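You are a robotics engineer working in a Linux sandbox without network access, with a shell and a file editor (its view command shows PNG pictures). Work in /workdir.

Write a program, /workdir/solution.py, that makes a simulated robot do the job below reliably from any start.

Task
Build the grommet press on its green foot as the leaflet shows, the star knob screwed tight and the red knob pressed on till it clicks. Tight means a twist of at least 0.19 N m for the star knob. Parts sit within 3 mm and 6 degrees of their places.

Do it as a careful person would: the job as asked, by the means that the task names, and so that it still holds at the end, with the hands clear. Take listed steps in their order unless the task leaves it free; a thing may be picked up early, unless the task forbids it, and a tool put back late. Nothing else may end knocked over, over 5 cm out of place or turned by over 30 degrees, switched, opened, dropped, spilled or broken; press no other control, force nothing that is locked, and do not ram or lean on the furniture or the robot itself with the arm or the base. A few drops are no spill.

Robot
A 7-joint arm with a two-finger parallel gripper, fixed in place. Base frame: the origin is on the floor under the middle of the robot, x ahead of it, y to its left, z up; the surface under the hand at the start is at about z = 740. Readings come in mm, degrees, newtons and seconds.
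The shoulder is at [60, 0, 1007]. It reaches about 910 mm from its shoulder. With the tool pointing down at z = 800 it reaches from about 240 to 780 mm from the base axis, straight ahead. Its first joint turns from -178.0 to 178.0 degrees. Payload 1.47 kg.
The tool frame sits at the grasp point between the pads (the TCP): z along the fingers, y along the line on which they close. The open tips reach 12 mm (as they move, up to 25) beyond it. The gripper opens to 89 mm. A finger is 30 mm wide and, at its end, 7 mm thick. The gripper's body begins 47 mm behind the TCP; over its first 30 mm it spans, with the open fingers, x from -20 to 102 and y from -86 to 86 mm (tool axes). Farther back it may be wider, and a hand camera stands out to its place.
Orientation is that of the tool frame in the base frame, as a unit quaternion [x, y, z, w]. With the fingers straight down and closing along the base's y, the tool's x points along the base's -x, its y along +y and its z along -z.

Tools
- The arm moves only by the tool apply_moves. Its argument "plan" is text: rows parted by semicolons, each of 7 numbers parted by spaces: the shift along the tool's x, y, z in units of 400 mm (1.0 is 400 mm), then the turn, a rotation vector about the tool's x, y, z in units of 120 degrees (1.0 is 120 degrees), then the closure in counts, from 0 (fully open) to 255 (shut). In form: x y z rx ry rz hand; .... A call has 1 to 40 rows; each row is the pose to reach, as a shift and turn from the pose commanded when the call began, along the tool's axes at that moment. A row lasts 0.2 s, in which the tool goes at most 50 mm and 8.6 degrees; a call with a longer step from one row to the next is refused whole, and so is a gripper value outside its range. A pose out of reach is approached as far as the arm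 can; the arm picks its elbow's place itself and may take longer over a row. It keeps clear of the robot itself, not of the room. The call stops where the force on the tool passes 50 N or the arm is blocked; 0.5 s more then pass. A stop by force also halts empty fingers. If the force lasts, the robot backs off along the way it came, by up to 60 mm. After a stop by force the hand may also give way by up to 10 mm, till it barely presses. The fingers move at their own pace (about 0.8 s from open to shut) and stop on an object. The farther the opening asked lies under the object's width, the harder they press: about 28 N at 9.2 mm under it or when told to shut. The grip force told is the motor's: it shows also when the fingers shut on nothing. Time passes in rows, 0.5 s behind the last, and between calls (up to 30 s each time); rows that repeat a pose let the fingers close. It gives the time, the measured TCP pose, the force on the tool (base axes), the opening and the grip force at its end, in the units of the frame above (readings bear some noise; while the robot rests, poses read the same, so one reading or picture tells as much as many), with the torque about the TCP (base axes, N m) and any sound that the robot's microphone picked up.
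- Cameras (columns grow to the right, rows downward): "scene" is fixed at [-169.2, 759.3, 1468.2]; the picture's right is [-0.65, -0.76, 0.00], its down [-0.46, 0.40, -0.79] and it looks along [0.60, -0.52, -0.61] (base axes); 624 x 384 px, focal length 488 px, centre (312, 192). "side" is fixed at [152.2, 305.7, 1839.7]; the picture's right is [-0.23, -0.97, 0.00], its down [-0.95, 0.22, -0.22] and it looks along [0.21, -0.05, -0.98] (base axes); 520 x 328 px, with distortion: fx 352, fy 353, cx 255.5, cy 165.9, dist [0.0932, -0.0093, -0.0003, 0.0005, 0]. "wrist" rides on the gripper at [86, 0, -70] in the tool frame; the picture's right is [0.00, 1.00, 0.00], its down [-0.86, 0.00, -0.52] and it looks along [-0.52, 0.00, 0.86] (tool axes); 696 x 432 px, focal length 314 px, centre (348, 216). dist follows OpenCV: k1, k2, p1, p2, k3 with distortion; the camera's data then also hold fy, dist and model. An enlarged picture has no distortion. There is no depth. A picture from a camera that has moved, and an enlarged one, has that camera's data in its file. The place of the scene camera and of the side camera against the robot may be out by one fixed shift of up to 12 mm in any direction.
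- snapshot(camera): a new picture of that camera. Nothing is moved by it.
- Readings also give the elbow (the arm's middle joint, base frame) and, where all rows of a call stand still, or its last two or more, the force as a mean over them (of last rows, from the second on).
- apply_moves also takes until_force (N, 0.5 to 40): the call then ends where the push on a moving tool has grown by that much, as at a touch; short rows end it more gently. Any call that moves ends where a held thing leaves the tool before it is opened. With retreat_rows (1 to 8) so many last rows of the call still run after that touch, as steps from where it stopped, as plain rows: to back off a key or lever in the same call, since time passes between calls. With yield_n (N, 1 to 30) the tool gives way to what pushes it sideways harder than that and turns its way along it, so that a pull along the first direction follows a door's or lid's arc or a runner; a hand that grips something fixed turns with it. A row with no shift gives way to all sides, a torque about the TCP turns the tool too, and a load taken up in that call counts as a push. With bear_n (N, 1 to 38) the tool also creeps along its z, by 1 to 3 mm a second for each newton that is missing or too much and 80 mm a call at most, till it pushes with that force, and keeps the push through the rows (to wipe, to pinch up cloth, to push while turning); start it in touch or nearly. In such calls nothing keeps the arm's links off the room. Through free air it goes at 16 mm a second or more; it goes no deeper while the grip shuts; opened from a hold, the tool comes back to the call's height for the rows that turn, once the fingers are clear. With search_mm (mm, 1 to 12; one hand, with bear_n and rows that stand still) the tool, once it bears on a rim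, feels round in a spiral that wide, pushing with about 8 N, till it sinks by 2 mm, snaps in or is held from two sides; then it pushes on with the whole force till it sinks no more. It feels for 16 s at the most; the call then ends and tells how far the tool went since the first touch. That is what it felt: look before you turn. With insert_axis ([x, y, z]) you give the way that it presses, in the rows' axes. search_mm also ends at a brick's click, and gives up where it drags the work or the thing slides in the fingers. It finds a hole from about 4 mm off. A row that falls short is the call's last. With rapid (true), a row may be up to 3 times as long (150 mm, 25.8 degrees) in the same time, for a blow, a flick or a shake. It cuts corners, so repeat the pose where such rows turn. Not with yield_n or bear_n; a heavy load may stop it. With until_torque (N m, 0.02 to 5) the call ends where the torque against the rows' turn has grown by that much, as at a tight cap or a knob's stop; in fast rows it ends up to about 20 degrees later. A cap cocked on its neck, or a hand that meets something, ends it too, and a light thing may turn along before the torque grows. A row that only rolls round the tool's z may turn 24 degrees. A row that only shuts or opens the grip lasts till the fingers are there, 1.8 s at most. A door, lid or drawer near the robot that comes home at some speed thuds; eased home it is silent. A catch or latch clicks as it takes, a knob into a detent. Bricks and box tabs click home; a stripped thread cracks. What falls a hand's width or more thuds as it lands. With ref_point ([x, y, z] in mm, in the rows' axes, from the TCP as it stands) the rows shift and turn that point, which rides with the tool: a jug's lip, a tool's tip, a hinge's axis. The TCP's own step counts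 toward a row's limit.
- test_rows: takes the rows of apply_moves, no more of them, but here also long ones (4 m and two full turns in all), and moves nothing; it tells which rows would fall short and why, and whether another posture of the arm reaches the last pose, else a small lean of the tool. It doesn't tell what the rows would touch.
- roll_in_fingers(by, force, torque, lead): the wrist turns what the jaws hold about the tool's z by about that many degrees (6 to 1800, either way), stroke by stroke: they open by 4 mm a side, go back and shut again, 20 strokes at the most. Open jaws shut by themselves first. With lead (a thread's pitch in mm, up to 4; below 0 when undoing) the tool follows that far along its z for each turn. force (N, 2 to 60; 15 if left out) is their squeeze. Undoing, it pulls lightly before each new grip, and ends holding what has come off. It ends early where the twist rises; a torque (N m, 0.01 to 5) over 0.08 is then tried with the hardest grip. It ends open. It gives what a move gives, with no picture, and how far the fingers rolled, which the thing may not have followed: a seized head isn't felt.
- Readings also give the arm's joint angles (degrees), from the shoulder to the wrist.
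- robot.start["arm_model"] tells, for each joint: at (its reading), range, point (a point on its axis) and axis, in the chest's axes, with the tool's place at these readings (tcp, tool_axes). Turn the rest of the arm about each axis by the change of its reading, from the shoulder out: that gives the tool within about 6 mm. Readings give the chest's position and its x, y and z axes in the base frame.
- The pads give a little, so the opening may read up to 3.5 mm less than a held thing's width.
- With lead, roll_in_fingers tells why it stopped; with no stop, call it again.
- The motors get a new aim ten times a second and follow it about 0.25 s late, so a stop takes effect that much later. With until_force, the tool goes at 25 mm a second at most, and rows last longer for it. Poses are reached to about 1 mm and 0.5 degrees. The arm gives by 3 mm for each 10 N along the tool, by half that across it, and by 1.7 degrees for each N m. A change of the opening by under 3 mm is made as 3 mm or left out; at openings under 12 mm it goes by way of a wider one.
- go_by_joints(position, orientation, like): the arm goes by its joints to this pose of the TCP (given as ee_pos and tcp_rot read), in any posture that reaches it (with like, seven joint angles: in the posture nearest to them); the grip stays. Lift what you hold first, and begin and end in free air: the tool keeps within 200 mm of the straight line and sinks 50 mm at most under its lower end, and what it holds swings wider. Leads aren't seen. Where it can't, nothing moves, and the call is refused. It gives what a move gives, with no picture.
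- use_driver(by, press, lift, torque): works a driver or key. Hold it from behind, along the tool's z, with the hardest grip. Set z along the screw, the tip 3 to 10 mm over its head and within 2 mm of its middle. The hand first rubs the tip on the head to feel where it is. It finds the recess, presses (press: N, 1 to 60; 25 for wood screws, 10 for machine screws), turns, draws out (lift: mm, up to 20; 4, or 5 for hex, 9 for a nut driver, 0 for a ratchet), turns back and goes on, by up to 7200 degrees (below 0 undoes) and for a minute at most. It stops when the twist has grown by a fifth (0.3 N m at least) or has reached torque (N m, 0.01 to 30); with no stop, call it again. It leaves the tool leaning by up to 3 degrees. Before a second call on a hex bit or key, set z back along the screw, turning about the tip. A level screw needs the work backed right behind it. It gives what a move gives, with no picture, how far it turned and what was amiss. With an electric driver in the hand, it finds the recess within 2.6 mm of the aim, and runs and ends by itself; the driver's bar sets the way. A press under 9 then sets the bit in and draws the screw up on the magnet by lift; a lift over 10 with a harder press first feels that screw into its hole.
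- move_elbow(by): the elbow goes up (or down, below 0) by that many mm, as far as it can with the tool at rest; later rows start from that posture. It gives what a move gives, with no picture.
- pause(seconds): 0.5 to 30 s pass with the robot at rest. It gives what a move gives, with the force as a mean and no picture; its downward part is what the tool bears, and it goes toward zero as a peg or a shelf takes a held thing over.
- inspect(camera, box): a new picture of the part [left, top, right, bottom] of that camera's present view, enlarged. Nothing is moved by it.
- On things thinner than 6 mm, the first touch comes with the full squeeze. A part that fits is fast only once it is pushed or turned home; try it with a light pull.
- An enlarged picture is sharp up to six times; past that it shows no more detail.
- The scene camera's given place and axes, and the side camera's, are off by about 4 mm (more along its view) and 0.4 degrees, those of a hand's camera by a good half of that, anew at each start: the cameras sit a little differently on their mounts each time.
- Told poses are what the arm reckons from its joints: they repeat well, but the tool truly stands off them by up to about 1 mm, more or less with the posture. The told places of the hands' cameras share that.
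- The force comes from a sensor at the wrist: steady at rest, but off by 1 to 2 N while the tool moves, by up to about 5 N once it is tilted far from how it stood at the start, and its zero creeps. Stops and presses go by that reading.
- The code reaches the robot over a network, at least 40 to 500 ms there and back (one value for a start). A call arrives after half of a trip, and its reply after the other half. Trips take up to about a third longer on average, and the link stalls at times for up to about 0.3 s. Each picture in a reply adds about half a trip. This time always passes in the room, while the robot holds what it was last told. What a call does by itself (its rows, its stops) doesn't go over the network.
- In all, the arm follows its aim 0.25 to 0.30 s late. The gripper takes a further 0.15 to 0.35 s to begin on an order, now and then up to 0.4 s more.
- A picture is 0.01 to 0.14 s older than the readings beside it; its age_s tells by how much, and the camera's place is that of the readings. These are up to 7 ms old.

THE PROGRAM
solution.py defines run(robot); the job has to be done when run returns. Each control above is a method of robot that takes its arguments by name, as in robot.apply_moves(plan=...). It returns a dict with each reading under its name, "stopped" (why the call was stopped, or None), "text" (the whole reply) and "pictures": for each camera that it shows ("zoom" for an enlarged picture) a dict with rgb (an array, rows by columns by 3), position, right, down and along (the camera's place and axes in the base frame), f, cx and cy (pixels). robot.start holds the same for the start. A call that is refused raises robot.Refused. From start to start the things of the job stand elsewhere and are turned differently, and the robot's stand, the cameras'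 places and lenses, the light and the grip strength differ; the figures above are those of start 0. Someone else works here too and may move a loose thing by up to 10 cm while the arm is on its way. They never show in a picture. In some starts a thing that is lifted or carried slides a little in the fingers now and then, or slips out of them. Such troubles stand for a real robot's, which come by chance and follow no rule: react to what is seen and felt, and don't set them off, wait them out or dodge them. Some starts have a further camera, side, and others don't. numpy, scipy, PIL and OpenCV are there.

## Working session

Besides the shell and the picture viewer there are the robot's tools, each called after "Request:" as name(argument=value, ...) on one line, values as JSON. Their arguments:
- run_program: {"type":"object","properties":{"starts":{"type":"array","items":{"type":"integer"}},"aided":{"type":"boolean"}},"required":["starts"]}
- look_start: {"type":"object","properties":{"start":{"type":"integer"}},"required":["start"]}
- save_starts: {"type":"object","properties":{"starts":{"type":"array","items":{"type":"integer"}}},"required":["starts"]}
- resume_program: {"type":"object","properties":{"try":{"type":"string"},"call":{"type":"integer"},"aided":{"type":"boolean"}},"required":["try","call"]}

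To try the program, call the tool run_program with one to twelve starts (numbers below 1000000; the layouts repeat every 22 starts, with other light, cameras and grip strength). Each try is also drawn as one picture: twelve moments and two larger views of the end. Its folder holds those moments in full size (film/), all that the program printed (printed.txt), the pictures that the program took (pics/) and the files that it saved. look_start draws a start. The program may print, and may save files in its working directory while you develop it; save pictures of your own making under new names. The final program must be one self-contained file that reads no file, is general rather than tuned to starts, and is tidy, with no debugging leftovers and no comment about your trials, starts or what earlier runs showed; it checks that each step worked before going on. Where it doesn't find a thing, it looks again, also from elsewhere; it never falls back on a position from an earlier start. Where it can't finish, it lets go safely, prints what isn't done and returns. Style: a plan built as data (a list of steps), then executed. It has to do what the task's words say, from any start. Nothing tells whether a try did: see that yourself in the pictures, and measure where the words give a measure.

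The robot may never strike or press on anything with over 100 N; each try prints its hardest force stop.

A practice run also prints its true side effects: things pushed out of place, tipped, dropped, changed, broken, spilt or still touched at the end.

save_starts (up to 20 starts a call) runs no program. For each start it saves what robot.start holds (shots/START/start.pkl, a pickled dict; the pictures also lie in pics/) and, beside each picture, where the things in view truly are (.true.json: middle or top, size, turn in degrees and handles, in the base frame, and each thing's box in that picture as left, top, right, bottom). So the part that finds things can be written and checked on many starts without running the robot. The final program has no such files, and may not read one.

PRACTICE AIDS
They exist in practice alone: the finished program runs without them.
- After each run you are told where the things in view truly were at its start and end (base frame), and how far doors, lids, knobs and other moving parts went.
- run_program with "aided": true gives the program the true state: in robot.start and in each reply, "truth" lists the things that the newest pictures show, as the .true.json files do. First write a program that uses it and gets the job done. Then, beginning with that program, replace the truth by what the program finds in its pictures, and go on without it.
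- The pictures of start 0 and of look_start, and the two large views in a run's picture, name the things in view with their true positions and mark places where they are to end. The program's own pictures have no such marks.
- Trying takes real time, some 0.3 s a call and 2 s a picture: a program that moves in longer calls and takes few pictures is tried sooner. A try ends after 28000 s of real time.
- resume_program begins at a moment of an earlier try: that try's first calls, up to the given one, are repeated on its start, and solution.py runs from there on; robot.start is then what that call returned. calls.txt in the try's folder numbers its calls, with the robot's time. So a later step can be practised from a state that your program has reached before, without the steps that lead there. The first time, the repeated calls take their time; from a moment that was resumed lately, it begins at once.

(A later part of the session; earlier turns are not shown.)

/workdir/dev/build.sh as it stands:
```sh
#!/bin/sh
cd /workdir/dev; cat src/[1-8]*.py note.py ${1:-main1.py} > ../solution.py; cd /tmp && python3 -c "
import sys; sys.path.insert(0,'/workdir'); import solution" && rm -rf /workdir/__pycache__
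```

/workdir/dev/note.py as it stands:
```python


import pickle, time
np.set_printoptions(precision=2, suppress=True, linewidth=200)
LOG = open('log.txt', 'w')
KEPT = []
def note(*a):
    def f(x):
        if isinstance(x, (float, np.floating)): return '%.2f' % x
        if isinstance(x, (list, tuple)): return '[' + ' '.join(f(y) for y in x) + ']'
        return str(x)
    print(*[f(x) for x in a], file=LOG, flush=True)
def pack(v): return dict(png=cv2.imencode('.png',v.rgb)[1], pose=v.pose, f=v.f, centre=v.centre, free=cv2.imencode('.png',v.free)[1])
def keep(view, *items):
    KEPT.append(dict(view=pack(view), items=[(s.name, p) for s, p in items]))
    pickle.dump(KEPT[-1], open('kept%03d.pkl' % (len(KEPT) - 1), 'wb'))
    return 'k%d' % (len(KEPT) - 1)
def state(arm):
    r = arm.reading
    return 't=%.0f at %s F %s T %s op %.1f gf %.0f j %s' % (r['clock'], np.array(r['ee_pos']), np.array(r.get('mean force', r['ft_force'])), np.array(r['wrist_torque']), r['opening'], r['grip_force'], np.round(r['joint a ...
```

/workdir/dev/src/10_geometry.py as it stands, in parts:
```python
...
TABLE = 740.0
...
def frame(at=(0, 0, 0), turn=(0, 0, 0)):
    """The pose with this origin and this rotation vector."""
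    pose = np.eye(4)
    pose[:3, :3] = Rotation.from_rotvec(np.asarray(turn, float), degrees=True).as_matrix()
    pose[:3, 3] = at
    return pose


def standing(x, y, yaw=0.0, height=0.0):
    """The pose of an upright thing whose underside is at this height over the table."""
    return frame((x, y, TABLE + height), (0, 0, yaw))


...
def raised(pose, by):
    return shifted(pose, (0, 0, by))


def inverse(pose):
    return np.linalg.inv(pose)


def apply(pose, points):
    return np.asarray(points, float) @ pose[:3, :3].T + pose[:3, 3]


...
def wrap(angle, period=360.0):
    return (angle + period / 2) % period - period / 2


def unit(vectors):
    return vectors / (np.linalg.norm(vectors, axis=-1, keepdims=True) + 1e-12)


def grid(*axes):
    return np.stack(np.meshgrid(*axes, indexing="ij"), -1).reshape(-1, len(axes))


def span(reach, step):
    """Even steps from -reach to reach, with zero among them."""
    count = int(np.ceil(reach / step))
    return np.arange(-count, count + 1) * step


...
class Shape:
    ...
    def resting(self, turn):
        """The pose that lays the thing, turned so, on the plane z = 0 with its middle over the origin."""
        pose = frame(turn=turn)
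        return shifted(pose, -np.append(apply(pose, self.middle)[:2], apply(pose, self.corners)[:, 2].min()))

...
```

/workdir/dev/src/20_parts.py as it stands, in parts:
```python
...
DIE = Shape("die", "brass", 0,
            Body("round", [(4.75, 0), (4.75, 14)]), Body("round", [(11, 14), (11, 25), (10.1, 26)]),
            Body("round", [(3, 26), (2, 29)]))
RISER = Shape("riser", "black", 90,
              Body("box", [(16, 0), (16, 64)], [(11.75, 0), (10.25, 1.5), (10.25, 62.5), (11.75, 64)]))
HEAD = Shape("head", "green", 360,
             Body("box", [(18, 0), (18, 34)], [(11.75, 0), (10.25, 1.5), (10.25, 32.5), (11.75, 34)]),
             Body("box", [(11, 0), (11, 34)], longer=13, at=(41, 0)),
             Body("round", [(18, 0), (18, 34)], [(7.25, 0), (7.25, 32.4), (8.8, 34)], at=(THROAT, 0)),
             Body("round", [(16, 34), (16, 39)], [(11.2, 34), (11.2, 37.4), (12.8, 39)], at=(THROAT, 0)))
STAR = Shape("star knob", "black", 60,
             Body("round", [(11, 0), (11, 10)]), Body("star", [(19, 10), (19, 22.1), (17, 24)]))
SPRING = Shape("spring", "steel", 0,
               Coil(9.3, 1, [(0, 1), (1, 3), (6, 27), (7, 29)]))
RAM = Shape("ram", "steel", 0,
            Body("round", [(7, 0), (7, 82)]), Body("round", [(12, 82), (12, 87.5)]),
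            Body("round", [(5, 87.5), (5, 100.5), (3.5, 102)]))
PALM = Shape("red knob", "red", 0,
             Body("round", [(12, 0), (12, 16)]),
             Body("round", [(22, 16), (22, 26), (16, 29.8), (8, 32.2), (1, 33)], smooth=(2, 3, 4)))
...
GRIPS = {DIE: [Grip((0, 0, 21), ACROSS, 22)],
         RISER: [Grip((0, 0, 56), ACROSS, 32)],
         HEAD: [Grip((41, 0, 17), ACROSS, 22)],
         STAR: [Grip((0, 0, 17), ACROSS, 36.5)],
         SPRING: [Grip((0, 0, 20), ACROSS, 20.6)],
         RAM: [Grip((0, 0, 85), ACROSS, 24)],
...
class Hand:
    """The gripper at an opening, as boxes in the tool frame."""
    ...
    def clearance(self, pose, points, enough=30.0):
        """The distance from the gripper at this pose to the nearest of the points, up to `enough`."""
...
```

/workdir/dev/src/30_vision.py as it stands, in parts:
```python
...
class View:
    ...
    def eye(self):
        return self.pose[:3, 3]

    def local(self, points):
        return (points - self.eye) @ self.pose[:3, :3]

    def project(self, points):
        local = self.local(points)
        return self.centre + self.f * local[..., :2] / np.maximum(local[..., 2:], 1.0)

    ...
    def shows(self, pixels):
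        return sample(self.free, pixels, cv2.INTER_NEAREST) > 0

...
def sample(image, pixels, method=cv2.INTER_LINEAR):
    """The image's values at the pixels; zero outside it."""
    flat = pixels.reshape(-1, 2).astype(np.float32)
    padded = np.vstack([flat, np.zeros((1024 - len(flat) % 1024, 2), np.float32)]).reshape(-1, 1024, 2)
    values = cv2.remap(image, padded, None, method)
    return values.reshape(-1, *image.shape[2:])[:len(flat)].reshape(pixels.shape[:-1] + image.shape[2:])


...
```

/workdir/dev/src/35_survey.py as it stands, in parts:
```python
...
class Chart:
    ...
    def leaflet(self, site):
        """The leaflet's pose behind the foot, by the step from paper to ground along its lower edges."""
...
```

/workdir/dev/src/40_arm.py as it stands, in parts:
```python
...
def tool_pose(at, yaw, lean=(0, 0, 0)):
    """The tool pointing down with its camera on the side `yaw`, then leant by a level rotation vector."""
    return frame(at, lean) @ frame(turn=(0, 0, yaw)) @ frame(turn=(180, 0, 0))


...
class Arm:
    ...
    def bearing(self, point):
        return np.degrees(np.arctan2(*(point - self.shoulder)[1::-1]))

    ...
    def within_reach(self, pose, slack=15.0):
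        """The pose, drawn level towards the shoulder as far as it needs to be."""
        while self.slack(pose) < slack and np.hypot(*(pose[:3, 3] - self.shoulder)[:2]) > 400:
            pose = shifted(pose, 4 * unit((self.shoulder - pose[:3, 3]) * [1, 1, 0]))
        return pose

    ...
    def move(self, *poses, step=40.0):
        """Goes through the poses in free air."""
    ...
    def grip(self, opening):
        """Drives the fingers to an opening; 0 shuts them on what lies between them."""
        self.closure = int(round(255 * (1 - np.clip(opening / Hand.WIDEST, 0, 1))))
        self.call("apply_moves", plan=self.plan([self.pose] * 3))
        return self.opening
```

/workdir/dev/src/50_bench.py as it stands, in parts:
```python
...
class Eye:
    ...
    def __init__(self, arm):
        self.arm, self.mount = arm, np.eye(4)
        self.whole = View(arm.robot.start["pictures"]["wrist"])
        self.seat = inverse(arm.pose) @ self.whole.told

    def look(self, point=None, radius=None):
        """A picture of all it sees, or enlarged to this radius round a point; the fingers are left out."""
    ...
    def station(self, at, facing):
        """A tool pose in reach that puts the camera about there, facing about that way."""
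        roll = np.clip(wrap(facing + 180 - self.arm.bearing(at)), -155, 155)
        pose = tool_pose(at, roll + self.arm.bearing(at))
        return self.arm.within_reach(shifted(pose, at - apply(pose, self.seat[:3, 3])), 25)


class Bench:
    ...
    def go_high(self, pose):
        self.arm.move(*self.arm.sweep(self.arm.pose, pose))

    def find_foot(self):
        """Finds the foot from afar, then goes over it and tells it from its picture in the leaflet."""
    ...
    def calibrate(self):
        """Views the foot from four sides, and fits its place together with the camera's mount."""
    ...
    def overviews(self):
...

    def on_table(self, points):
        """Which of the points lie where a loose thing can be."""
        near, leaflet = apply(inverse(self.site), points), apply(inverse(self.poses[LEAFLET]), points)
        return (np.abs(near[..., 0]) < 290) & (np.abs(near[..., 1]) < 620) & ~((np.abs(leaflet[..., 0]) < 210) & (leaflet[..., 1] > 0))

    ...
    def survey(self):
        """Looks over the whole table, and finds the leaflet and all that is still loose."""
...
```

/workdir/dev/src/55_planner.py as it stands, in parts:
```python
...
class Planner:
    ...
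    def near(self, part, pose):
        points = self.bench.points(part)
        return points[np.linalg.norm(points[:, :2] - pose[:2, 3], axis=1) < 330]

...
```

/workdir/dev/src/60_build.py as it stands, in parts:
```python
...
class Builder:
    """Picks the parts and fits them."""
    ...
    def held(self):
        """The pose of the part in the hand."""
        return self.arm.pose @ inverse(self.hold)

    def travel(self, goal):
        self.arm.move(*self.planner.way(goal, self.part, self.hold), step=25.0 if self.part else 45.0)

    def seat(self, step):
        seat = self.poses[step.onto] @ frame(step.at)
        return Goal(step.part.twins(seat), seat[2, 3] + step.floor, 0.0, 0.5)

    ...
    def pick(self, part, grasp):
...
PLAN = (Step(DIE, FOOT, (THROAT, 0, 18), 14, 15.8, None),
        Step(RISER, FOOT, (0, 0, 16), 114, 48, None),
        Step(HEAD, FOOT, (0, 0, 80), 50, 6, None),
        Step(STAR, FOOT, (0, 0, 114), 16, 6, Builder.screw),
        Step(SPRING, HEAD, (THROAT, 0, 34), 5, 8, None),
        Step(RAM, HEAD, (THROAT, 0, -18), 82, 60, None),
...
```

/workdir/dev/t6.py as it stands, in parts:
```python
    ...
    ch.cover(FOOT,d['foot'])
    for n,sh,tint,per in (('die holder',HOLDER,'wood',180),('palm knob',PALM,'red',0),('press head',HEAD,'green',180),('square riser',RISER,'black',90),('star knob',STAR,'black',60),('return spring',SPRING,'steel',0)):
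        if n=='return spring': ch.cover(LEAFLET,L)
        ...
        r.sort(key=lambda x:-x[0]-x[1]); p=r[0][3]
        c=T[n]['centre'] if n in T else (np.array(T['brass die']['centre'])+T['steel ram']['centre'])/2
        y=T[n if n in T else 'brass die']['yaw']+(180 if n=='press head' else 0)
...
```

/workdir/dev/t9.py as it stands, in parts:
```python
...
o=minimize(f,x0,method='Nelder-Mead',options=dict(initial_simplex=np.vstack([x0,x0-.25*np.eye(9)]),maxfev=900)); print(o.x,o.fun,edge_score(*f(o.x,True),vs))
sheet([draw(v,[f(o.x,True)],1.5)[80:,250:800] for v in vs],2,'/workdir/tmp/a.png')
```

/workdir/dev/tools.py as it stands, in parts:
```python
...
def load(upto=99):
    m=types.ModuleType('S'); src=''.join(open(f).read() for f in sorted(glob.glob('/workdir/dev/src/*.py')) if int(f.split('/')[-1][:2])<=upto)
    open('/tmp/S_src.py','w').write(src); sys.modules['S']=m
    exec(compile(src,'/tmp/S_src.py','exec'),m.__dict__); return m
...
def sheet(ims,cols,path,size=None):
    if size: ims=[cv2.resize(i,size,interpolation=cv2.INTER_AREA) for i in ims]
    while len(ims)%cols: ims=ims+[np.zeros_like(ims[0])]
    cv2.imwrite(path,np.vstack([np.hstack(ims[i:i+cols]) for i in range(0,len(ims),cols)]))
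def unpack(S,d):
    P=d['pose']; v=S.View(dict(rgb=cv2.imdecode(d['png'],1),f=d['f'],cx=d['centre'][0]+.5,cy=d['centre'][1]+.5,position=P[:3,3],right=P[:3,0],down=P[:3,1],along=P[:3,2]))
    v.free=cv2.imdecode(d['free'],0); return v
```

```bash
cd /workdir; cat runs/010_start1/log.txt | cut -c1-420
```

```text
foot [0.76 0.40]
calibrate [620.23 140.99 740.  ] 89.90 [-0.22 -1.82  1.63] [ 0.03 -0.16 -0.13] [0.63 0.78 0.73 0.70] [[-1.46 -0.69 -2.75] [-0.2   1.14 -2.23] [ 1.25  0.48 -1.64] [ 0.41 -0.93 -3.16]]
spot holder [1.62 1.11 1.00 0.67]
spot red knob [1.56 0.96 0.59 0.49]
spot head [1.19 0.70 0.72 0.55 1.37 0.68 0.70 0.50]
spot riser [1.53 0.72 0.65 0.68]
spot star knob [1.56 0.85 0.60 0.61]
spot spring [1.04 0.84 0.68 0.80]
== die t=41 at [ 489.6  281.8 1079.2] F [ 0.1 -0.3  0.1] T [0.05 0.01 0.01] op 88.9 gf 0 j [  54    8  -22   90    3   83 -114]
grasp die 25.20 roll -0.30 lean 0.00 0.00 hold [ 0.   -0.   41.15] opening 40 slack 176.03
measure die [491.19 333.44 762.04] -112.63 moved [-1.57 -0.67  0.04] score 0.72 k0
measure die [490.92 333.4  762.12] -112.63 moved [-0.27 -0.04  0.08] score 0.66 k1
miss [ 0.14  0.49 -0.27]
width 21.40 t=72 at [491.  334.2 803.4] F [0.09 0.11 0.4 ] T [0.03 0.05 0.01] op 21.4 gf 28 j [ 67  31 -32 110  22  46 -15]
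in hand die [ 1.09 -0.2  -1.02] [-0.05 -0.59 -0.  ] [0.75 0.72] k2
target foot [-0.13 -0.16  0.37] 0.19 0.66 k3
over [-0.52 -0.84 18.98] t=81 at [619.1 220.9 817.6] F [ 0.2  0.  -0.8] T [-0.01  0.03  0.  ] op 21.4 gf 28 j [ 47  39 -31  94  24  53 -39]
[1.50 0] force
    a [0.17 0.12 0.79] [0.12 0.32 0.22] t=85 at [619.8 219.7 799.4] F [-1.1  2.   3.8] T [0.02 0.04 0.  ] op 21.4 gf 28 j [ 47  40 {'stopped': None}
[1.50 0] yield
    a [0.11 0.09 0.78] [0.01 0.09 0.22] t=91 at [619.9 219.9 799.4] F [-0.6  2.1  3.2] T [0.03 0.01 0.  ] op 21.4 gf 28 j [ 46  40 {'stopped': None}
[1.50 0] search
    a [-0.33  0.2   0.99] [-0.25  0.61 -0.25] t=97 at [620.2 219.9 799.6] F [-0.5  0.8  0. ] T [ 0.01 -0.02  0.01] op 21.4 gf 28 j [ 46  {'stopped': "stopped in row 4: the force on the tool changed by as much as was asked; the commanded pose now lies on the row's line, as far along as the tool got", 'stopped in row 4': "the force on the tool changed by as much as was asked; the commanded pose now lies on the row's li
    b [-0.5   0.67  0.54] [ 1.36  1.71 -0.51] t=106 at [619.4 219.5 799.1] F [-0.69  1.54  7.13] T [0.   0.03 0.  ] op 21.4 gf 28 j [ 46 {'stopped': 'stopped in row 3: it sank and bears again, or is held from two sides; the commanded pose is now the measured one', 'the tool went since the first touch': [-1.0, -0.2, -0.3], 'stopped in row 3': 'it sank and bears again, or is held from two sides; the commanded pose is n
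[0 2.50] force
    a [-1.19  3.67 14.18] [-0.15  0.11  0.01] t=112 at [623.8 220.2 812.8] F [-0.1 -0.3  0. ] T [0.04 0.   0.  ] op 21.4 gf 28 j [ 44  3 {'stopped': "stopped in row 4: the force on the tool changed by as much as was asked; the commanded pose now lies on the row's line, as far along as the tool got", 'stopped in row 4': "the force on the tool changed by as much as was asked; the commanded pose now lies on the row's li
[0 2.50] yield
    a [-0.83  1.32 12.29] [-0.29  0.29  0.12] t=118 at [621.5 220.3 810.9] F [-0.7  0.   0.1] T [0.05 0.08 0.  ] op 21.4 gf 28 j [ 44  3 {'stopped': "stopped in row 5: the force on the tool changed by as much as was asked; the commanded pose now lies on the row's line, as far along as the tool got", 'stopped in row 5': "the force on the tool changed by as much as was asked; the commanded pose now lies on the row's li
[0 2.50] search
    a [-0.99  1.8  12.78] [ 0.08 -0.    0.11] t=123 at [621.8 220.6 811.4] F [-0.7 -0.1 -0.2] T [0.02 0.05 0.  ] op 21.4 gf 28 j [ 44  3 {'stopped': "stopped in row 3: the force on the tool changed by as much as was asked; the commanded pose now lies on the row's line, as far along as the tool got", 'stopped in row 3': "the force on the tool changed by as much as was asked; the commanded pose now lies on the row's li
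    b [-0.76  0.67  0.5 ] [0.57 0.67 0.11] t=126 at [620.2 220.3 799.1] F [-3.22  0.4   4.4 ] T [0.06 0.   0.  ] op 21.4 gf 28 j [ 44 {'stopped': 'stopped in row 3: it sank and bears again, or is held from two sides; the commanded pose is now the measured one', 'the tool went since the first touch': [-1.6, -0.3, -12.5], 'stopped in row 3': 'it sank and bears again, or is held from two sides; the commanded pose is now
    final [-0.48  0.43  0.09] [0.26 0.14 0.11] t=132 at [620.2 220.4 798.7] F [-4.7 -0.7  7.8] T [0.08 0.01 0.01] op 21.4 gf 28 j [ 43  3 {'stopped': None}
measure die [620.65 220.46 758.34] -104.91 moved [ 0.41 -0.38 -0.03] score 0.82 k4
== riser t=137 at [620.4 220.  831.6] F [-0.1 -0.1 -0.1] T [ 0.01 -0.01  0.  ] op 35.5 gf 0 j [ 44  36 -27  94  20  54 -36]
grasp riser 13.77 roll -6.48 lean 0.00 0.00 hold [ 0.    0.   72.85] opening 50 slack 227.53
measure riser [552.45 -24.02 740.28] 81.55 moved [-0.84  0.31  0.28] score 0.88 k5
measure riser [552.53 -23.92 740.6 ] 81.60 moved [0.08 0.1  0.32] score 0.90 k6
miss [ 0.53 -0.05 -1.15]
width 32.00 t=152 at [552.2 -23.8 812.8] F [ 0.06 -0.18 -0.05] T [0.01 0.03 0.  ] op 32.0 gf 28 j [ 38  23 -42 122  23  43 -11]
```

```bash
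cd /workdir/dev
python3 - <<'EOF'
p='src/50_bench.py'; s=open(p).read()
s=s.replace('''    def on_table(self, points):''','''    def viewpoints(self, point):
        """Two tool poses from which the camera sees a point from different sides."""
        hand, points, options = Hand(self.arm.opening), self.points(), []
        for roll, height in product(span(150, 30), (300, 380)):
            facing = self.arm.bearing(point) + roll + 180
            pose = self.eye.station(apply(standing(*point[:2], facing), (-0.5 * height, 0, height)), facing)
            sight = unit(apply(pose, self.eye.seat[:3, 3]) - point)
            along = (points - point) @ sight
            aside = np.linalg.norm(points - point - along[:, None] * sight, axis=1)[along > 25].min(initial=40)
            if hand.clearance(pose, points) > 25 and self.on_table(pose[:3, 3], 100):
                options.append((aside - height / 20 - abs(roll - self.arm.roll(self.arm.pose)) / 40, roll, pose))
        options.sort(key=lambda option: -option[0])
        others = [option for option in options if 80 < abs(wrap(option[1] - options[0][1])) < 160]
        return [option[2] for option in options[:1] + others[:1]]

    def on_table(self, points, margin=0.0):''')
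s=s.replace('''        return (np.abs(near[..., 0]) < 290) & (np.abs(near[..., 1]) < 620) & ~((np.abs(leaflet[..., 0]) < 210) & (leaflet[..., 1] > 0))''',
'''        return (np.abs(near[..., 0]) < 290) & (np.abs(near[..., 1]) < 620) & ~((np.abs(leaflet[..., 0]) < 210) & (leaflet[..., 1] > 0))''')
s=s.replace(" and self.on_table(pose[:3, 3], 100):"," and apply(inverse(self.site), pose[:3, 3])[0] < 170:").replace("def on_table(self, points, margin=0.0):","def on_table(self, points):")
s=s.replace("min(initial=40)","min(initial=40)")
open(p,'w').write(s)
EOF
cat > exp2.py <<'EOF'
NAMES={DIE:'brass die',RISER:'square riser',HEAD:'press head',STAR:'star knob',SPRING:'return spring',RAM:'steel ram',PALM:'palm knob'}
def run(robot):
    b = Builder(robot); arm = b.arm; rng=np.random.default_rng(int(abs(robot.start['ee_pos'][0])*10+abs(robot.start['ee_pos'][1])*100))
    b.bench.find_foot(); b.bench.calibrate(); b.bench.survey()
    T={}
    def see(r):
        for t in r.get('truth',[]): T[t['name']]=t
    for step in PLAN:
        part=step.part
        try:
            grasp = b.planner.grasp(part, GRIPS[part][:1], b.seat(step))
            if grasp is None: continue
            b.pick(part, grasp)
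            pts=b.bench.points(part)
            spots=apply(b.bench.site,grid(np.arange(-150,-40,20.),span(300,20),[0]))
            spots=spots[np.linalg.norm(spots[:,:2]-arm.shoulder[:2],axis=1)>330]
            d=np.array([np.linalg.norm(pts[:,:2]-s[:2],axis=1).min() for s in spots])
            s=spots[np.argmax(np.minimum(d,110)+rng.uniform(0,20,len(d)))]
            h=rng.uniform(35,90); tool=arm.pose; off=tool[:3,3]-b.held[:3,3]
            goal=tool_pose((*s[:2],TABLE+h+off[2]),arm.bearing(s)+rng.uniform(-90,90))@frame(turn=(0,rng.uniform(-30,10),0))
            b.travel(goal)
            try: arm.grip(80)
            except Trouble: pass
            note('dropped',part.name,h)
        except Trouble as e:
            note('TROUBLE',part.name,e,state(arm))
        b.part=b.hold=None
        robot.pause(seconds=3); arm.grip(88)
        arm.move(arm.within_reach(raised(arm.pose,TABLE+280-arm.pose[2,3])))
        see(robot.snapshot(camera='wrist'))
        t=T.get(NAMES[part]); note(t)
        if t: b.poses[part]=standing(*t['centre'][:2])@part.resting((0,0,0))
    vs=b.bench.overviews(); sc=robot.snapshot(camera='scene'); see(sc); close={}
    for part,n in NAMES.items():
        if n not in T: continue
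        p=np.array(T[n]['centre'])
        if p[2]<700: continue
        old=b.poses.pop(part); close[part.name]=[]
        for pose in b.bench.viewpoints(p):
            b.bench.go_high(pose); close[part.name].append(pack(b.eye.look(p,part.radius+25)))
        see(robot.snapshot(camera='wrist')); b.poses[part]=old
    note({n:t['tilt'] for n,t in T.items()})
    pickle.dump(dict(views=[pack(v) for v in vs],close=close,poses={s.name:p for s,p in b.poses.items()},site=b.bench.site,truth={p.name:T.get(n) for p,n in NAMES.items()},scene=sc['pictures']['scene']),open('drops.pkl','wb'))
EOF
./build.sh exp2.py
```

```text
(no output)
```

Request:
run_program(starts=[2,3,4,5,6,7,8,9], aided=true)

```text
start 2: the program ran to its end; ended at 370 s after 171 calls; force stops 0; side effects: gp head on the floor; picture: runs/011_start2/film.png
truly, at the start (base frame, mm): brass die middle [612.0, -132.0, 776.0], turned -110.0 degrees; square riser middle [294.0, -248.0, 772.0], turned -59.0 degrees; press head middle [453.0, -375.0, 759.0], turned 39.0 degrees; return spring middle [546.0, -17.0, 755.0], turned 91.0 degrees; steel ram middle [633.0, -75.0, 796.0], turned -110.0 degrees; star knob middle [269.0, -425.0, 752.0], turned -74.0 degrees; palm knob middle [589.0, -230.0, 757.0], turned -171.0 degrees; leaflet middle [658.0, -373.0, 873.0], turned -135.0 degrees; light switch rocker middle [767.0, -413.0, 1193.0], turned to 7.0 degrees (shut -7.0, open 7.0)
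truly, at the end (base frame, mm): brass die middle [400.0, -57.0, 754.0], turned 174.0 degrees; square riser middle [264.0, -238.0, 772.0], turned -118.0 degrees; press head middle [-54.0, -348.0, 19.0], turned 179.0 degrees; return spring middle [278.0, -387.0, 755.0], turned -27.0 degrees; steel ram middle [627.0, 51.0, 750.0], turned -136.0 degrees; star knob middle [144.0, -284.0, 752.0], turned 58.0 degrees; palm knob middle [588.0, 7.0, 756.0], turned 153.0 degrees; die holder middle [623.0, -103.0, 758.0], turned -110.0 degrees
truly, parts that move: light switch rocker turns from -7 (shut) to 7 (open) degrees: 7 at the start, 7 to 7 on the way, 7 at the end

start 3: the program crashed; ended at 327 s after 162 calls; force stops 0; side effects: none; picture: runs/011_start3/film.png
truly, at the start (base frame, mm): brass die middle [499.0, 253.0, 776.0], turned -126.0 degrees; square riser middle [457.0, -200.0, 772.0], turned -94.0 degrees; press head middle [540.0, -118.0, 759.0], turned -96.0 degrees; return spring middle [603.0, 195.0, 755.0], turned 18.0 degrees; steel ram middle [534.0, 301.0, 796.0], turned -126.0 degrees; star knob middle [618.0, -150.0, 752.0], turned -2.0 degrees; palm knob middle [452.0, 440.0, 756.0], turned 72.0 degrees; die holder middle [516.0, 277.0, 758.0], turned -126.0 degrees; leaflet middle [744.0, 130.0, 873.0], turned -90.0 degrees
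truly, at the end (base frame, mm): brass die middle [392.0, 160.0, 754.0], turned 177.0 degrees; square riser middle [347.0, -141.0, 772.0], turned -93.0 degrees; press head middle [460.0, -181.0, 759.0], turned 177.0 degrees; return spring middle [407.0, 231.0, 755.0], turned 118.0 degrees; steel ram middle [392.0, -21.0, 791.0], turned -180.0 degrees; star knob middle [567.0, -90.0, 752.0], turned -2.0 degrees; palm knob middle [398.0, 271.0, 756.0], turned -141.0 degrees; die holder middle [516.0, 277.0, 758.0], turned -126.0 degrees; leaflet middle [744.0, 130.0, 873.0], turned -90.0 degrees
truly, parts that move: light switch rocker turns from -7 (shut) to 7 (open) degrees: 7 at the start, 7 to 7 on the way, 7 at the end
Traceback (most recent call last):
  File "solution.py", line 1282, in run
    note({n:t['tilt'] for n,t in T.items()})
            ~^^^^^^^^
KeyError: 'tilt'

start 4: the program crashed; ended at 338 s after 172 calls; force stops 0; side effects: none; picture: runs/011_start4/film.png
truly, at the start (base frame, mm): brass die middle [554.0, 379.0, 776.0], turned -103.0 degrees; square riser middle [556.0, 294.0, 772.0], turned 155.0 degrees; press head middle [502.0, 36.0, 759.0], turned 82.0 degrees; return spring middle [661.0, -8.0, 755.0], turned 97.0 degrees; steel ram middle [567.0, 438.0, 796.0], turned -103.0 degrees; star knob middle [499.0, 229.0, 752.0], turned 50.0 degrees; palm knob middle [459.0, 447.0, 756.0], turned 94.0 degrees; die holder middle [561.0, 408.0, 758.0], turned -103.0 degrees
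truly, at the end (base frame, mm): brass die middle [493.0, -124.0, 750.0], turned -102.0 degrees; square riser middle [513.0, -93.0, 756.0], turned 90.0 degrees; press head middle [490.0, 111.0, 758.0], turned 137.0 degrees; return spring middle [549.0, -27.0, 750.0], turned 50.0 degrees; steel ram middle [486.0, 281.0, 791.0], turned -170.0 degrees; star knob middle [461.0, 191.0, 752.0], turned -103.0 degrees; palm knob middle [484.0, -20.0, 758.0], turned 14.0 degrees
truly, parts that move: light switch rocker turns from -7 (shut) to 7 (open) degrees: 7 at the start, 7 to 7 on the way, 7 at the end
Traceback (most recent call last):
  File "solution.py", line 1282, in run
    note({n:t['tilt'] for n,t in T.items()})
            ~^^^^^^^^
KeyError: 'tilt'

start 5: the program crashed; ended at 382 s after 175 calls; force stops 0; side effects: none; picture: runs/011_start5/film.png
truly, at the start (base frame, mm): brass die middle [354.0, 250.0, 776.0], turned -125.0 degrees; square riser middle [292.0, -164.0, 772.0], turned -31.0 degrees; press head middle [382.0, -36.0, 759.0], turned 139.0 degrees; return spring middle [288.0, 54.0, 755.0], turned -122.0 degrees; steel ram middle [389.0, 300.0, 796.0], turned -125.0 degrees; star knob middle [482.0, -244.0, 752.0], turned -112.0 degrees; palm knob middle [319.0, 421.0, 756.0], turned -81.0 degrees; leaflet middle [639.0, 92.0, 873.0], turned -83.0 degrees; light switch rocker middle [785.0, 150.0, 1193.0], turned to 7.0 degrees (shut -7.0, open 7.0)
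truly, at the end (base frame, mm): brass die middle [347.0, -253.0, 754.0], turned 40.0 degrees; square riser middle [341.0, -155.0, 772.0], turned 2.0 degrees; press head middle [379.0, -83.0, 759.0], turned -102.0 degrees; return spring middle [301.0, 164.0, 750.0], turned 150.0 degrees; steel ram middle [357.0, 179.0, 750.0], turned 140.0 degrees; star knob middle [388.0, -184.0, 758.0], turned -87.0 degrees; palm knob middle [292.0, 255.0, 756.0], turned 34.0 degrees; die holder middle [371.0, 275.0, 758.0], turned -126.0 degrees; leaflet middle [639.0, 92.0, 873.0], turned -83.0 degrees
truly, parts that move: light switch rocker turns from -7 (shut) to 7 (open) degrees: 7 at the start, 7 to 7 on the way, 7 at the end
Traceback (most recent call last):
  File "solution.py", line 1282, in run
    note({n:t['tilt'] for n,t in T.items()})
            ~^^^^^^^^
KeyError: 'tilt'

start 6: the program crashed; ended at 382 s after 174 calls; force stops 0; side effects: none; picture: runs/011_start6/film.png
truly, at the start (base frame, mm): brass die middle [458.0, 414.0, 776.0], turned -77.0 degrees; square riser middle [588.0, 257.0, 772.0], turned 98.0 degrees; press head middle [673.0, -67.0, 759.0], turned -156.0 degrees; return spring middle [500.0, 571.0, 755.0], turned 32.0 degrees; steel ram middle [445.0, 473.0, 796.0], turned -77.0 degrees; star knob middle [544.0, 55.0, 752.0], turned 64.0 degrees; palm knob middle [343.0, 437.0, 756.0], turned -149.0 degrees
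truly, at the end (base frame, mm): brass die middle [384.0, 214.0, 751.0], turned 121.0 degrees; square riser middle [410.0, -55.0, 756.0], turned 78.0 degrees; press head middle [376.0, 282.0, 759.0], turned -57.0 degrees; return spring middle [387.0, 124.0, 750.0], turned -7.0 degrees; steel ram middle [450.0, 208.0, 750.0], turned -33.0 degrees; star knob middle [314.0, 142.0, 752.0], turned -170.0 degrees; palm knob middle [410.0, 49.0, 758.0], turned 163.0 degrees; leaflet middle [744.0, 280.0, 873.0], turned -90.0 degrees; die holder middle [452.0, 443.0, 758.0], turned -77.0 degrees
truly, parts that move: light switch rocker turns from -7 (shut) to 7 (open) degrees: 7 at the start, 7 to 7 on the way, 7 at the end
Traceback (most recent call last):
  File "solution.py", line 1282, in run
    note({n:t['tilt'] for n,t in T.items()})
            ~^^^^^^^^
KeyError: 'tilt'

start 7: the program crashed; ended at 387 s after 173 calls; force stops 0; side effects: none; picture: runs/011_start7/film.png
truly, at the start (base frame, mm): brass die middle [470.0, 235.0, 776.0], turned -114.0 degrees; square riser middle [543.0, -76.0, 772.0], turned 29.0 degrees; press head middle [369.0, -54.0, 759.0], turned -9.0 degrees; return spring middle [580.0, 229.0, 755.0], turned 66.0 degrees; steel ram middle [494.0, 290.0, 796.0], turned -114.0 degrees; star knob middle [460.0, -131.0, 752.0], turned 63.0 degrees; palm knob middle [387.0, 170.0, 756.0], turned -174.0 degrees
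truly, at the end (base frame, mm): brass die middle [392.0, 375.0, 751.0], turned -58.0 degrees; square riser middle [428.0, -227.0, 756.0], turned -114.0 degrees; press head middle [387.0, -40.0, 759.0], turned -10.0 degrees; return spring middle [417.0, 53.0, 750.0], turned 124.0 degrees; steel ram middle [362.0, -180.0, 750.0], turned 173.0 degrees; star knob middle [452.0, 347.0, 756.0], turned -1.0 degrees; palm knob middle [433.0, 76.0, 759.0], turned 23.0 degrees; die holder middle [483.0, 262.0, 758.0], turned -113.0 degrees; leaflet middle [744.0, 130.0, 873.0], turned -90.0 degrees; light switch rocker middle [834.0, 150.0, 1193.0], turned to 7.0 degrees (shut -7.0, open 7.0)
truly, parts that move: light switch rocker turns from -7 (shut) to 7 (open) degrees: 7 at the start, 7 to 7 on the way, 7 at the end
Traceback (most recent call last):
  File "solution.py", line 1282, in run
    note({n:t['tilt'] for n,t in T.items()})
            ~^^^^^^^^
KeyError: 'tilt'

start 8: the program ran to its end; ended at 430 s after 175 calls; force stops 0; side effects: none; picture: runs/011_start8/film.png
truly, at the start (base frame, mm): brass die middle [549.0, 282.0, 776.0], turned -113.0 degrees; square riser middle [516.0, -284.0, 772.0], turned 18.0 degrees; press head middle [518.0, -100.0, 759.0], turned -1.0 degrees; return spring middle [461.0, 206.0, 755.0], turned -161.0 degrees; steel ram middle [572.0, 338.0, 796.0], turned -113.0 degrees; star knob middle [462.0, -198.0, 752.0], turned -27.0 degrees; palm knob middle [389.0, 173.0, 756.0], turned -28.0 degrees; die holder middle [561.0, 310.0, 758.0], turned -113.0 degrees
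truly, at the end (base frame, mm): brass die middle [412.0, 429.0, 750.0], turned -127.0 degrees; square riser middle [342.0, 342.0, 772.0], turned 64.0 degrees; press head middle [389.0, -83.0, 759.0], turned 28.0 degrees; return spring middle [502.0, -124.0, 755.0], turned -32.0 degrees; steel ram middle [410.0, -196.0, 791.0], turned 94.0 degrees; star knob middle [414.0, -331.0, 752.0], turned -174.0 degrees; palm knob middle [358.0, 280.0, 756.0], turned 7.0 degrees; die holder middle [560.0, 310.0, 758.0], turned -113.0 degrees
truly, parts that move: light switch rocker turns from -7 (shut) to 7 (open) degrees: 7 at the start, 7 to 7 on the way, 7 at the end

start 9: the program ran to its end; ended at 360 s after 172 calls; force stops 0; side effects: none; picture: runs/011_start9/film.png
truly, at the start (base frame, mm): brass die middle [636.0, 271.0, 776.0], turned -63.0 degrees; square riser middle [479.0, 8.0, 772.0], turned 119.0 degrees; press head middle [623.0, -148.0, 759.0], turned -142.0 degrees; return spring middle [493.0, 265.0, 755.0], turned -71.0 degrees; steel ram middle [609.0, 325.0, 796.0], turned -63.0 degrees; star knob middle [517.0, -128.0, 752.0], turned -125.0 degrees; palm knob middle [460.0, 103.0, 756.0], turned -125.0 degrees
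truly, at the end (base frame, mm): brass die middle [378.0, 357.0, 750.0], turned 75.0 degrees; square riser middle [497.0, 432.0, 772.0], turned 156.0 degrees; press head middle [414.0, -13.0, 759.0], turned 113.0 degrees; return spring middle [482.0, -151.0, 750.0], turned -50.0 degrees; steel ram middle [417.0, 252.0, 791.0], turned 16.0 degrees; star knob middle [462.0, -262.0, 752.0], turned 129.0 degrees; palm knob middle [499.0, 117.0, 756.0], turned -59.0 degrees; die holder middle [622.0, 298.0, 758.0], turned -63.0 degrees; leaflet middle [794.0, 180.0, 873.0], turned -90.0 degrees
```

```bash
cd /workdir; for i in 2 3 4 5 6 7 8 9; do echo "-- $i"; grep -h -e TROUBLE -e "^{'brass" runs/011_start$i/log.txt | cut -c1-200; done
```

```text
-- 2
{'brass die': 180, 'square riser': 0, 'press head': 0, 'return spring': 0, 'steel ram': 86, 'star knob': 180, 'palm knob': 180, 'die holder': 0, 'leaflet': 0}
-- 3
TROUBLE die the part slipped out of the fingers t=72 at [369.4 139.6 818.6] F [ 0.1  0.  -0.4] T [-0.01  0.02  0.01] op 0.0 gf 23 j [ 79 -16 -58 154 -24  37  85]
TROUBLE star knob the star knob isn't where it was seen t=144 at [ 617.2 -150.8  810.5] F [-0.03  0.14 -0.21] T [-0.03 -0.01  0.  ] op 54.8 gf 0 j [ 113  -60 -110   97  -60   70   19]
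-- 4
-- 5
-- 6
TROUBLE die the part slipped out of the fingers t=84 at [452.4 214.7 862.8] F [-0.1  0.2 -0.5] T [-0.02 -0.01 -0.01] op 0.0 gf 20 j [ 14   5  16 129  -2  48 -34]
TROUBLE ram the part slipped out of the fingers t=257 at [447.8 217.4 910.8] F [-0.2  0.8 -0.5] T [-0.11 -0.04 -0.02] op 0.0 gf 23 j [ 14  -1  15 127   0  54   1]
-- 7
-- 8
{'brass die': 65, 'square riser': 0, 'press head': 0, 'return spring': 180, 'steel ram': 0, 'star knob': 180, 'palm knob': 180, 'die holder': 0, 'leaflet': 0}
-- 9
{'brass die': 65, 'square riser': 0, 'press head': 0, 'return spring': 90, 'steel ram': 0, 'star knob': 180, 'palm knob': 180, 'die holder': 0, 'leaflet': 0}
```

```bash
cd /workdir/dev && sed -i "s/note({n:t\['tilt'\] for/note({n:t.get('tilt') for/; s/np.arange(-150,-40,20.)/np.arange(-120,-40,20.)/" exp2.py && ./build.sh exp2.py && cat > t10.py <<'EOF'
from tools import *
S=load(50); from S import *
ims=[]
for k in range(12):
    d=pickle.load(open(f'/workdir/runs/007_start{k}/survey.pkl','rb')); vs=[unpack(S,v) for v in d['views']]; site=d['site']
    g=grid(-span(400,4),-span(760,4),[0]); P=apply(site,g); tot=0;cnt=0
    for v in vs:
        px=v.project(P); sh=v.shows(px)&(v.local(P)[:,2]>50); tot=tot+sh[:,None]*sample(v.rgb,px).astype(float); cnt=cnt+sh
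    im=(tot/np.maximum(cnt,1)[:,None]).reshape(201,-1,3)[:,:,::-1].astype(np.uint8).copy()
    for b in (-200,-100,0,100,200,300): cv2.line(im,(0,100-b//4),(12,100-b//4),(0,255,255),1)
    s=apply(inverse(site),[60,0,TABLE]); cv2.putText(im,f'{k} {s[0]:.0f},{s[1]:.0f}',(15,14),0,.45,(0,255,255),1); ims.append(im)
sheet(ims,3,'/workdir/tmp/a.png')
EOF
python3 t10.py
```

```text
(no output)
```

View /workdir/tmp/a.png

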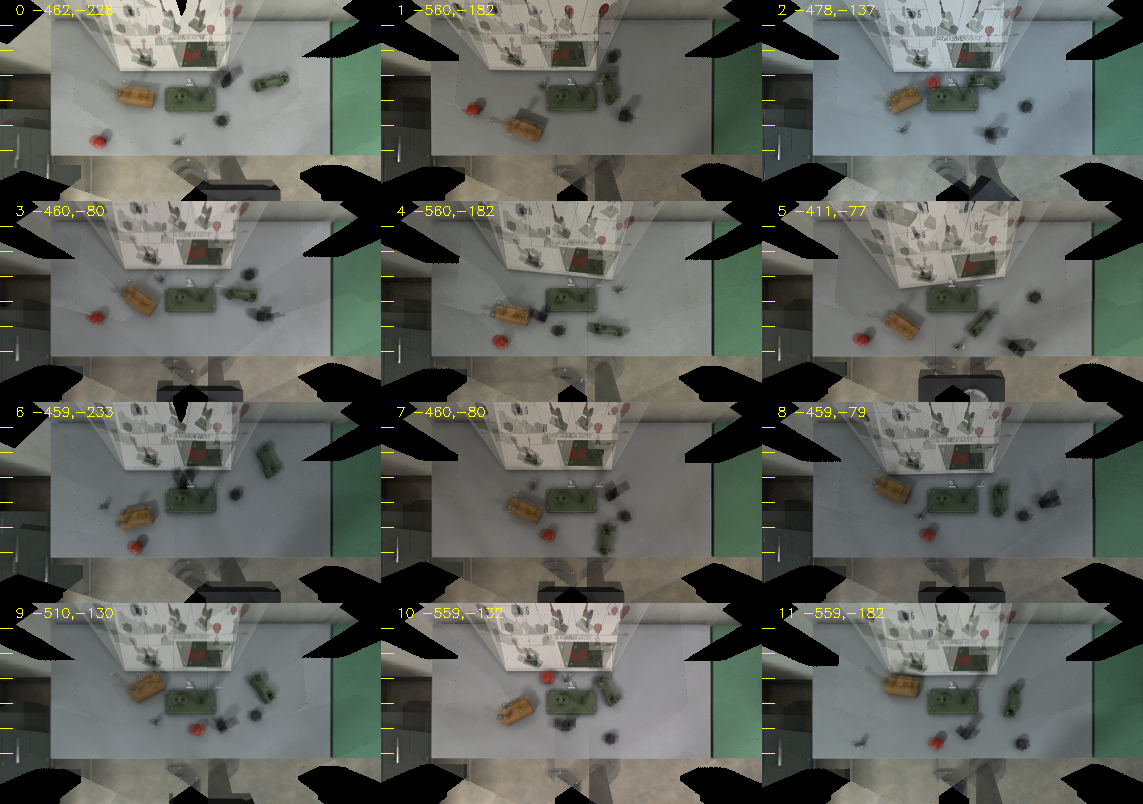

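Request:
run_program(starts=[25,4,5,28,7,10], aided=true)

```text
start 25: the program ran to its end; ended at 376 s after 167 calls; force stops 0; side effects: none; picture: runs/012_start25/film.png
truly, at the start (base frame, mm): brass die middle [499.0, 252.0, 776.0], turned -126.0 degrees; square riser middle [457.0, -201.0, 772.0], turned -94.0 degrees; press head middle [540.0, -118.0, 759.0], turned -96.0 degrees; return spring middle [603.0, 195.0, 755.0], turned 18.0 degrees; steel ram middle [534.0, 301.0, 796.0], turned -126.0 degrees; star knob middle [618.0, -151.0, 752.0], turned -2.0 degrees; palm knob middle [452.0, 440.0, 756.0], turned 71.0 degrees; die holder middle [517.0, 277.0, 758.0], turned -126.0 degrees
truly, at the end (base frame, mm): brass die middle [422.0, -143.0, 750.0], turned 79.0 degrees; square riser middle [354.0, 271.0, 756.0], turned -43.0 degrees; press head middle [467.0, -123.0, 759.0], turned -100.0 degrees; return spring middle [373.0, 95.0, 750.0], turned -25.0 degrees; steel ram middle [449.0, 330.0, 791.0], turned -42.0 degrees; star knob middle [452.0, 168.0, 752.0], turned -132.0 degrees; palm knob middle [458.0, -41.0, 756.0], turned -173.0 degrees; die holder middle [516.0, 277.0, 758.0], turned -126.0 degrees; leaflet middle [744.0, 130.0, 873.0], turned -90.0 degrees
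truly, parts that move: light switch rocker turns from -7 (shut) to 7 (open) degrees: 7 at the start, 7 to 7 on the way, 7 at the end

start 4: the program ran to its end; ended at 348 s after 173 calls; force stops 0; side effects: gp palm on the floor; picture: runs/012_start4/film.png
truly, at the start (base frame, mm): brass die middle [554.0, 379.0, 776.0], turned -103.0 degrees; square riser middle [556.0, 294.0, 772.0], turned 155.0 degrees; press head middle [502.0, 36.0, 759.0], turned 82.0 degrees; return spring middle [661.0, -8.0, 755.0], turned 97.0 degrees; steel ram middle [567.0, 438.0, 796.0], turned -103.0 degrees; star knob middle [499.0, 229.0, 752.0], turned 50.0 degrees; palm knob middle [459.0, 447.0, 756.0], turned 94.0 degrees; die holder middle [561.0, 408.0, 758.0], turned -103.0 degrees
truly, at the end (base frame, mm): 
truly, parts that move: light switch rocker turns from -7 (shut) to 7 (open) degrees: 7 at the start, 7 to 7 on the way, 7 at the end

start 5: the program ran to its end; ended at 367 s after 168 calls; force stops 0; side effects: none; picture: runs/012_start5/film.png
truly, at the start (base frame, mm): brass die middle [354.0, 250.0, 776.0], turned -125.0 degrees; square riser middle [292.0, -164.0, 772.0], turned -31.0 degrees; press head middle [382.0, -36.0, 759.0], turned 139.0 degrees; return spring middle [288.0, 54.0, 755.0], turned -122.0 degrees; steel ram middle [389.0, 300.0, 796.0], turned -125.0 degrees; star knob middle [482.0, -244.0, 752.0], turned -112.0 degrees; palm knob middle [319.0, 421.0, 756.0], turned -81.0 degrees; leaflet middle [639.0, 92.0, 873.0], turned -83.0 degrees; light switch rocker middle [785.0, 150.0, 1193.0], turned to 7.0 degrees (shut -7.0, open 7.0)
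truly, at the end (base frame, mm): brass die middle [328.0, -203.0, 755.0], turned -54.0 degrees; square riser middle [350.0, -147.0, 756.0], turned -55.0 degrees; press head middle [401.0, -221.0, 759.0], turned 146.0 degrees; return spring middle [361.0, 1.0, 750.0], turned -149.0 degrees; steel ram middle [407.0, -85.0, 791.0], turned -133.0 degrees; star knob middle [482.0, -244.0, 752.0], turned -112.0 degrees; palm knob middle [312.0, 112.0, 756.0], turned -54.0 degrees; die holder middle [371.0, 275.0, 758.0], turned -125.0 degrees; leaflet middle [639.0, 92.0, 873.0], turned -83.0 degrees
truly, parts that move: light switch rocker turns from -7 (shut) to 7 (open) degrees: 7 at the start, 7 to 7 on the way, 7 at the end

start 28: the program ran to its end; ended at 354 s after 171 calls; force stops 0; side effects: none; picture: runs/012_start28/film.png
truly, at the start (base frame, mm): brass die middle [458.0, 414.0, 776.0], turned -77.0 degrees; square riser middle [588.0, 257.0, 772.0], turned 98.0 degrees; press head middle [673.0, -67.0, 759.0], turned -156.0 degrees; return spring middle [500.0, 571.0, 755.0], turned 32.0 degrees; steel ram middle [445.0, 473.0, 796.0], turned -77.0 degrees; star knob middle [544.0, 55.0, 752.0], turned 64.0 degrees; palm knob middle [343.0, 437.0, 756.0], turned -149.0 degrees; leaflet middle [744.0, 280.0, 873.0], turned -90.0 degrees; die holder middle [452.0, 443.0, 758.0], turned -77.0 degrees; light switch rocker middle [834.0, 300.0, 1193.0], turned to 7.0 degrees (shut -7.0, open 7.0)
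truly, at the end (base frame, mm): brass die middle [417.0, -67.0, 751.0], turned 132.0 degrees; square riser middle [589.0, 254.0, 772.0], turned 97.0 degrees; press head middle [355.0, 171.0, 759.0], turned 72.0 degrees; return spring middle [368.0, -1.0, 750.0], turned -139.0 degrees; steel ram middle [484.0, -15.0, 750.0], turned -154.0 degrees; star knob middle [414.0, 116.0, 752.0], turned -107.0 degrees; palm knob middle [449.0, 193.0, 756.0], turned 161.0 degrees; leaflet middle [744.0, 280.0, 873.0], turned -90.0 degrees; die holder middle [452.0, 443.0, 758.0], turned -77.0 degrees
truly, parts that move: light switch rocker turns from -7 (shut) to 7 (open) degrees: 7 at the start, 7 to 7 on the way, 7 at the end

start 7: the program ran to its end; ended at 346 s after 158 calls; force stops 0; side effects: gp palm on the floor; picture: runs/012_start7/film.png
truly, at the start (base frame, mm): brass die middle [470.0, 235.0, 776.0], turned -114.0 degrees; square riser middle [543.0, -76.0, 772.0], turned 29.0 degrees; press head middle [369.0, -54.0, 759.0], turned -9.0 degrees; return spring middle [580.0, 229.0, 755.0], turned 66.0 degrees; steel ram middle [494.0, 290.0, 796.0], turned -114.0 degrees; star knob middle [460.0, -131.0, 752.0], turned 63.0 degrees; palm knob middle [387.0, 170.0, 756.0], turned -174.0 degrees
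truly, at the end (base frame, mm): brass die middle [410.0, 402.0, 754.0], turned 56.0 degrees; square riser middle [400.0, -285.0, 756.0], turned 24.0 degrees; press head middle [363.0, -144.0, 759.0], turned 2.0 degrees; return spring middle [425.0, 20.0, 755.0], turned -152.0 degrees; steel ram middle [501.0, -221.0, 750.0], turned -120.0 degrees; star knob middle [427.0, -32.0, 752.0], turned 117.0 degrees; palm knob middle [-638.0, -479.0, 22.0], turned -85.0 degrees
truly, parts that move: light switch rocker turns from -7 (shut) to 7 (open) degrees: 7 at the start, 7 to 7 on the way, 7 at the end

start 10: the program crashed; ended at 275 s after 127 calls; force stops 0; side effects: gp star on the floor; picture: runs/012_start10/film.png
truly, at the start (base frame, mm): brass die middle [596.0, 317.0, 776.0], turned -62.0 degrees; square riser middle [526.0, 154.0, 772.0], turned 1.0 degrees; press head middle [665.0, -10.0, 759.0], turned -150.0 degrees; return spring middle [709.0, 149.0, 755.0], turned -35.0 degrees; steel ram middle [568.0, 370.0, 796.0], turned -62.0 degrees; star knob middle [478.0, -23.0, 752.0], turned -7.0 degrees; palm knob middle [710.0, 222.0, 756.0], turned 1.0 degrees
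truly, at the end (base frame, mm): brass die middle [463.0, -137.0, 750.0], turned 148.0 degrees; square riser middle [558.0, -145.0, 772.0], turned -88.0 degrees; press head middle [490.0, 199.0, 759.0], turned -132.0 degrees; return spring middle [510.0, -50.0, 755.0], turned -135.0 degrees; steel ram middle [495.0, 115.0, 791.0], turned -171.0 degrees; star knob middle [115.0, -240.0, 12.0], turned -102.0 degrees; palm knob middle [505.0, 276.0, 756.0], turned -40.0 degrees; die holder middle [582.0, 343.0, 758.0], turned -62.0 degrees; leaflet middle [844.0, 180.0, 873.0], turned -90.0 degrees
truly, parts that move: light switch rocker turns from -7 (shut) to 7 (open) degrees: 7 at the start, 7 to 7 on the way, 7 at the end
Traceback (most recent call last):
  File "solution.py", line 1269, in run
    arm.move(arm.within_reach(raised(arm.pose,TABLE+280-arm.pose[2,3])))
    ~~~~~~~~^^^^^^^^^^^^^^^^^^^^^^^^^^^^^^^^^^^^^^^^^^^^^^^^^^^^^^^^^^^^
  File "solution.py", line 731, in move
    raise Trouble("the arm didn't reach its pose")
<run_path>.Trouble: the arm didn't reach its pose
```

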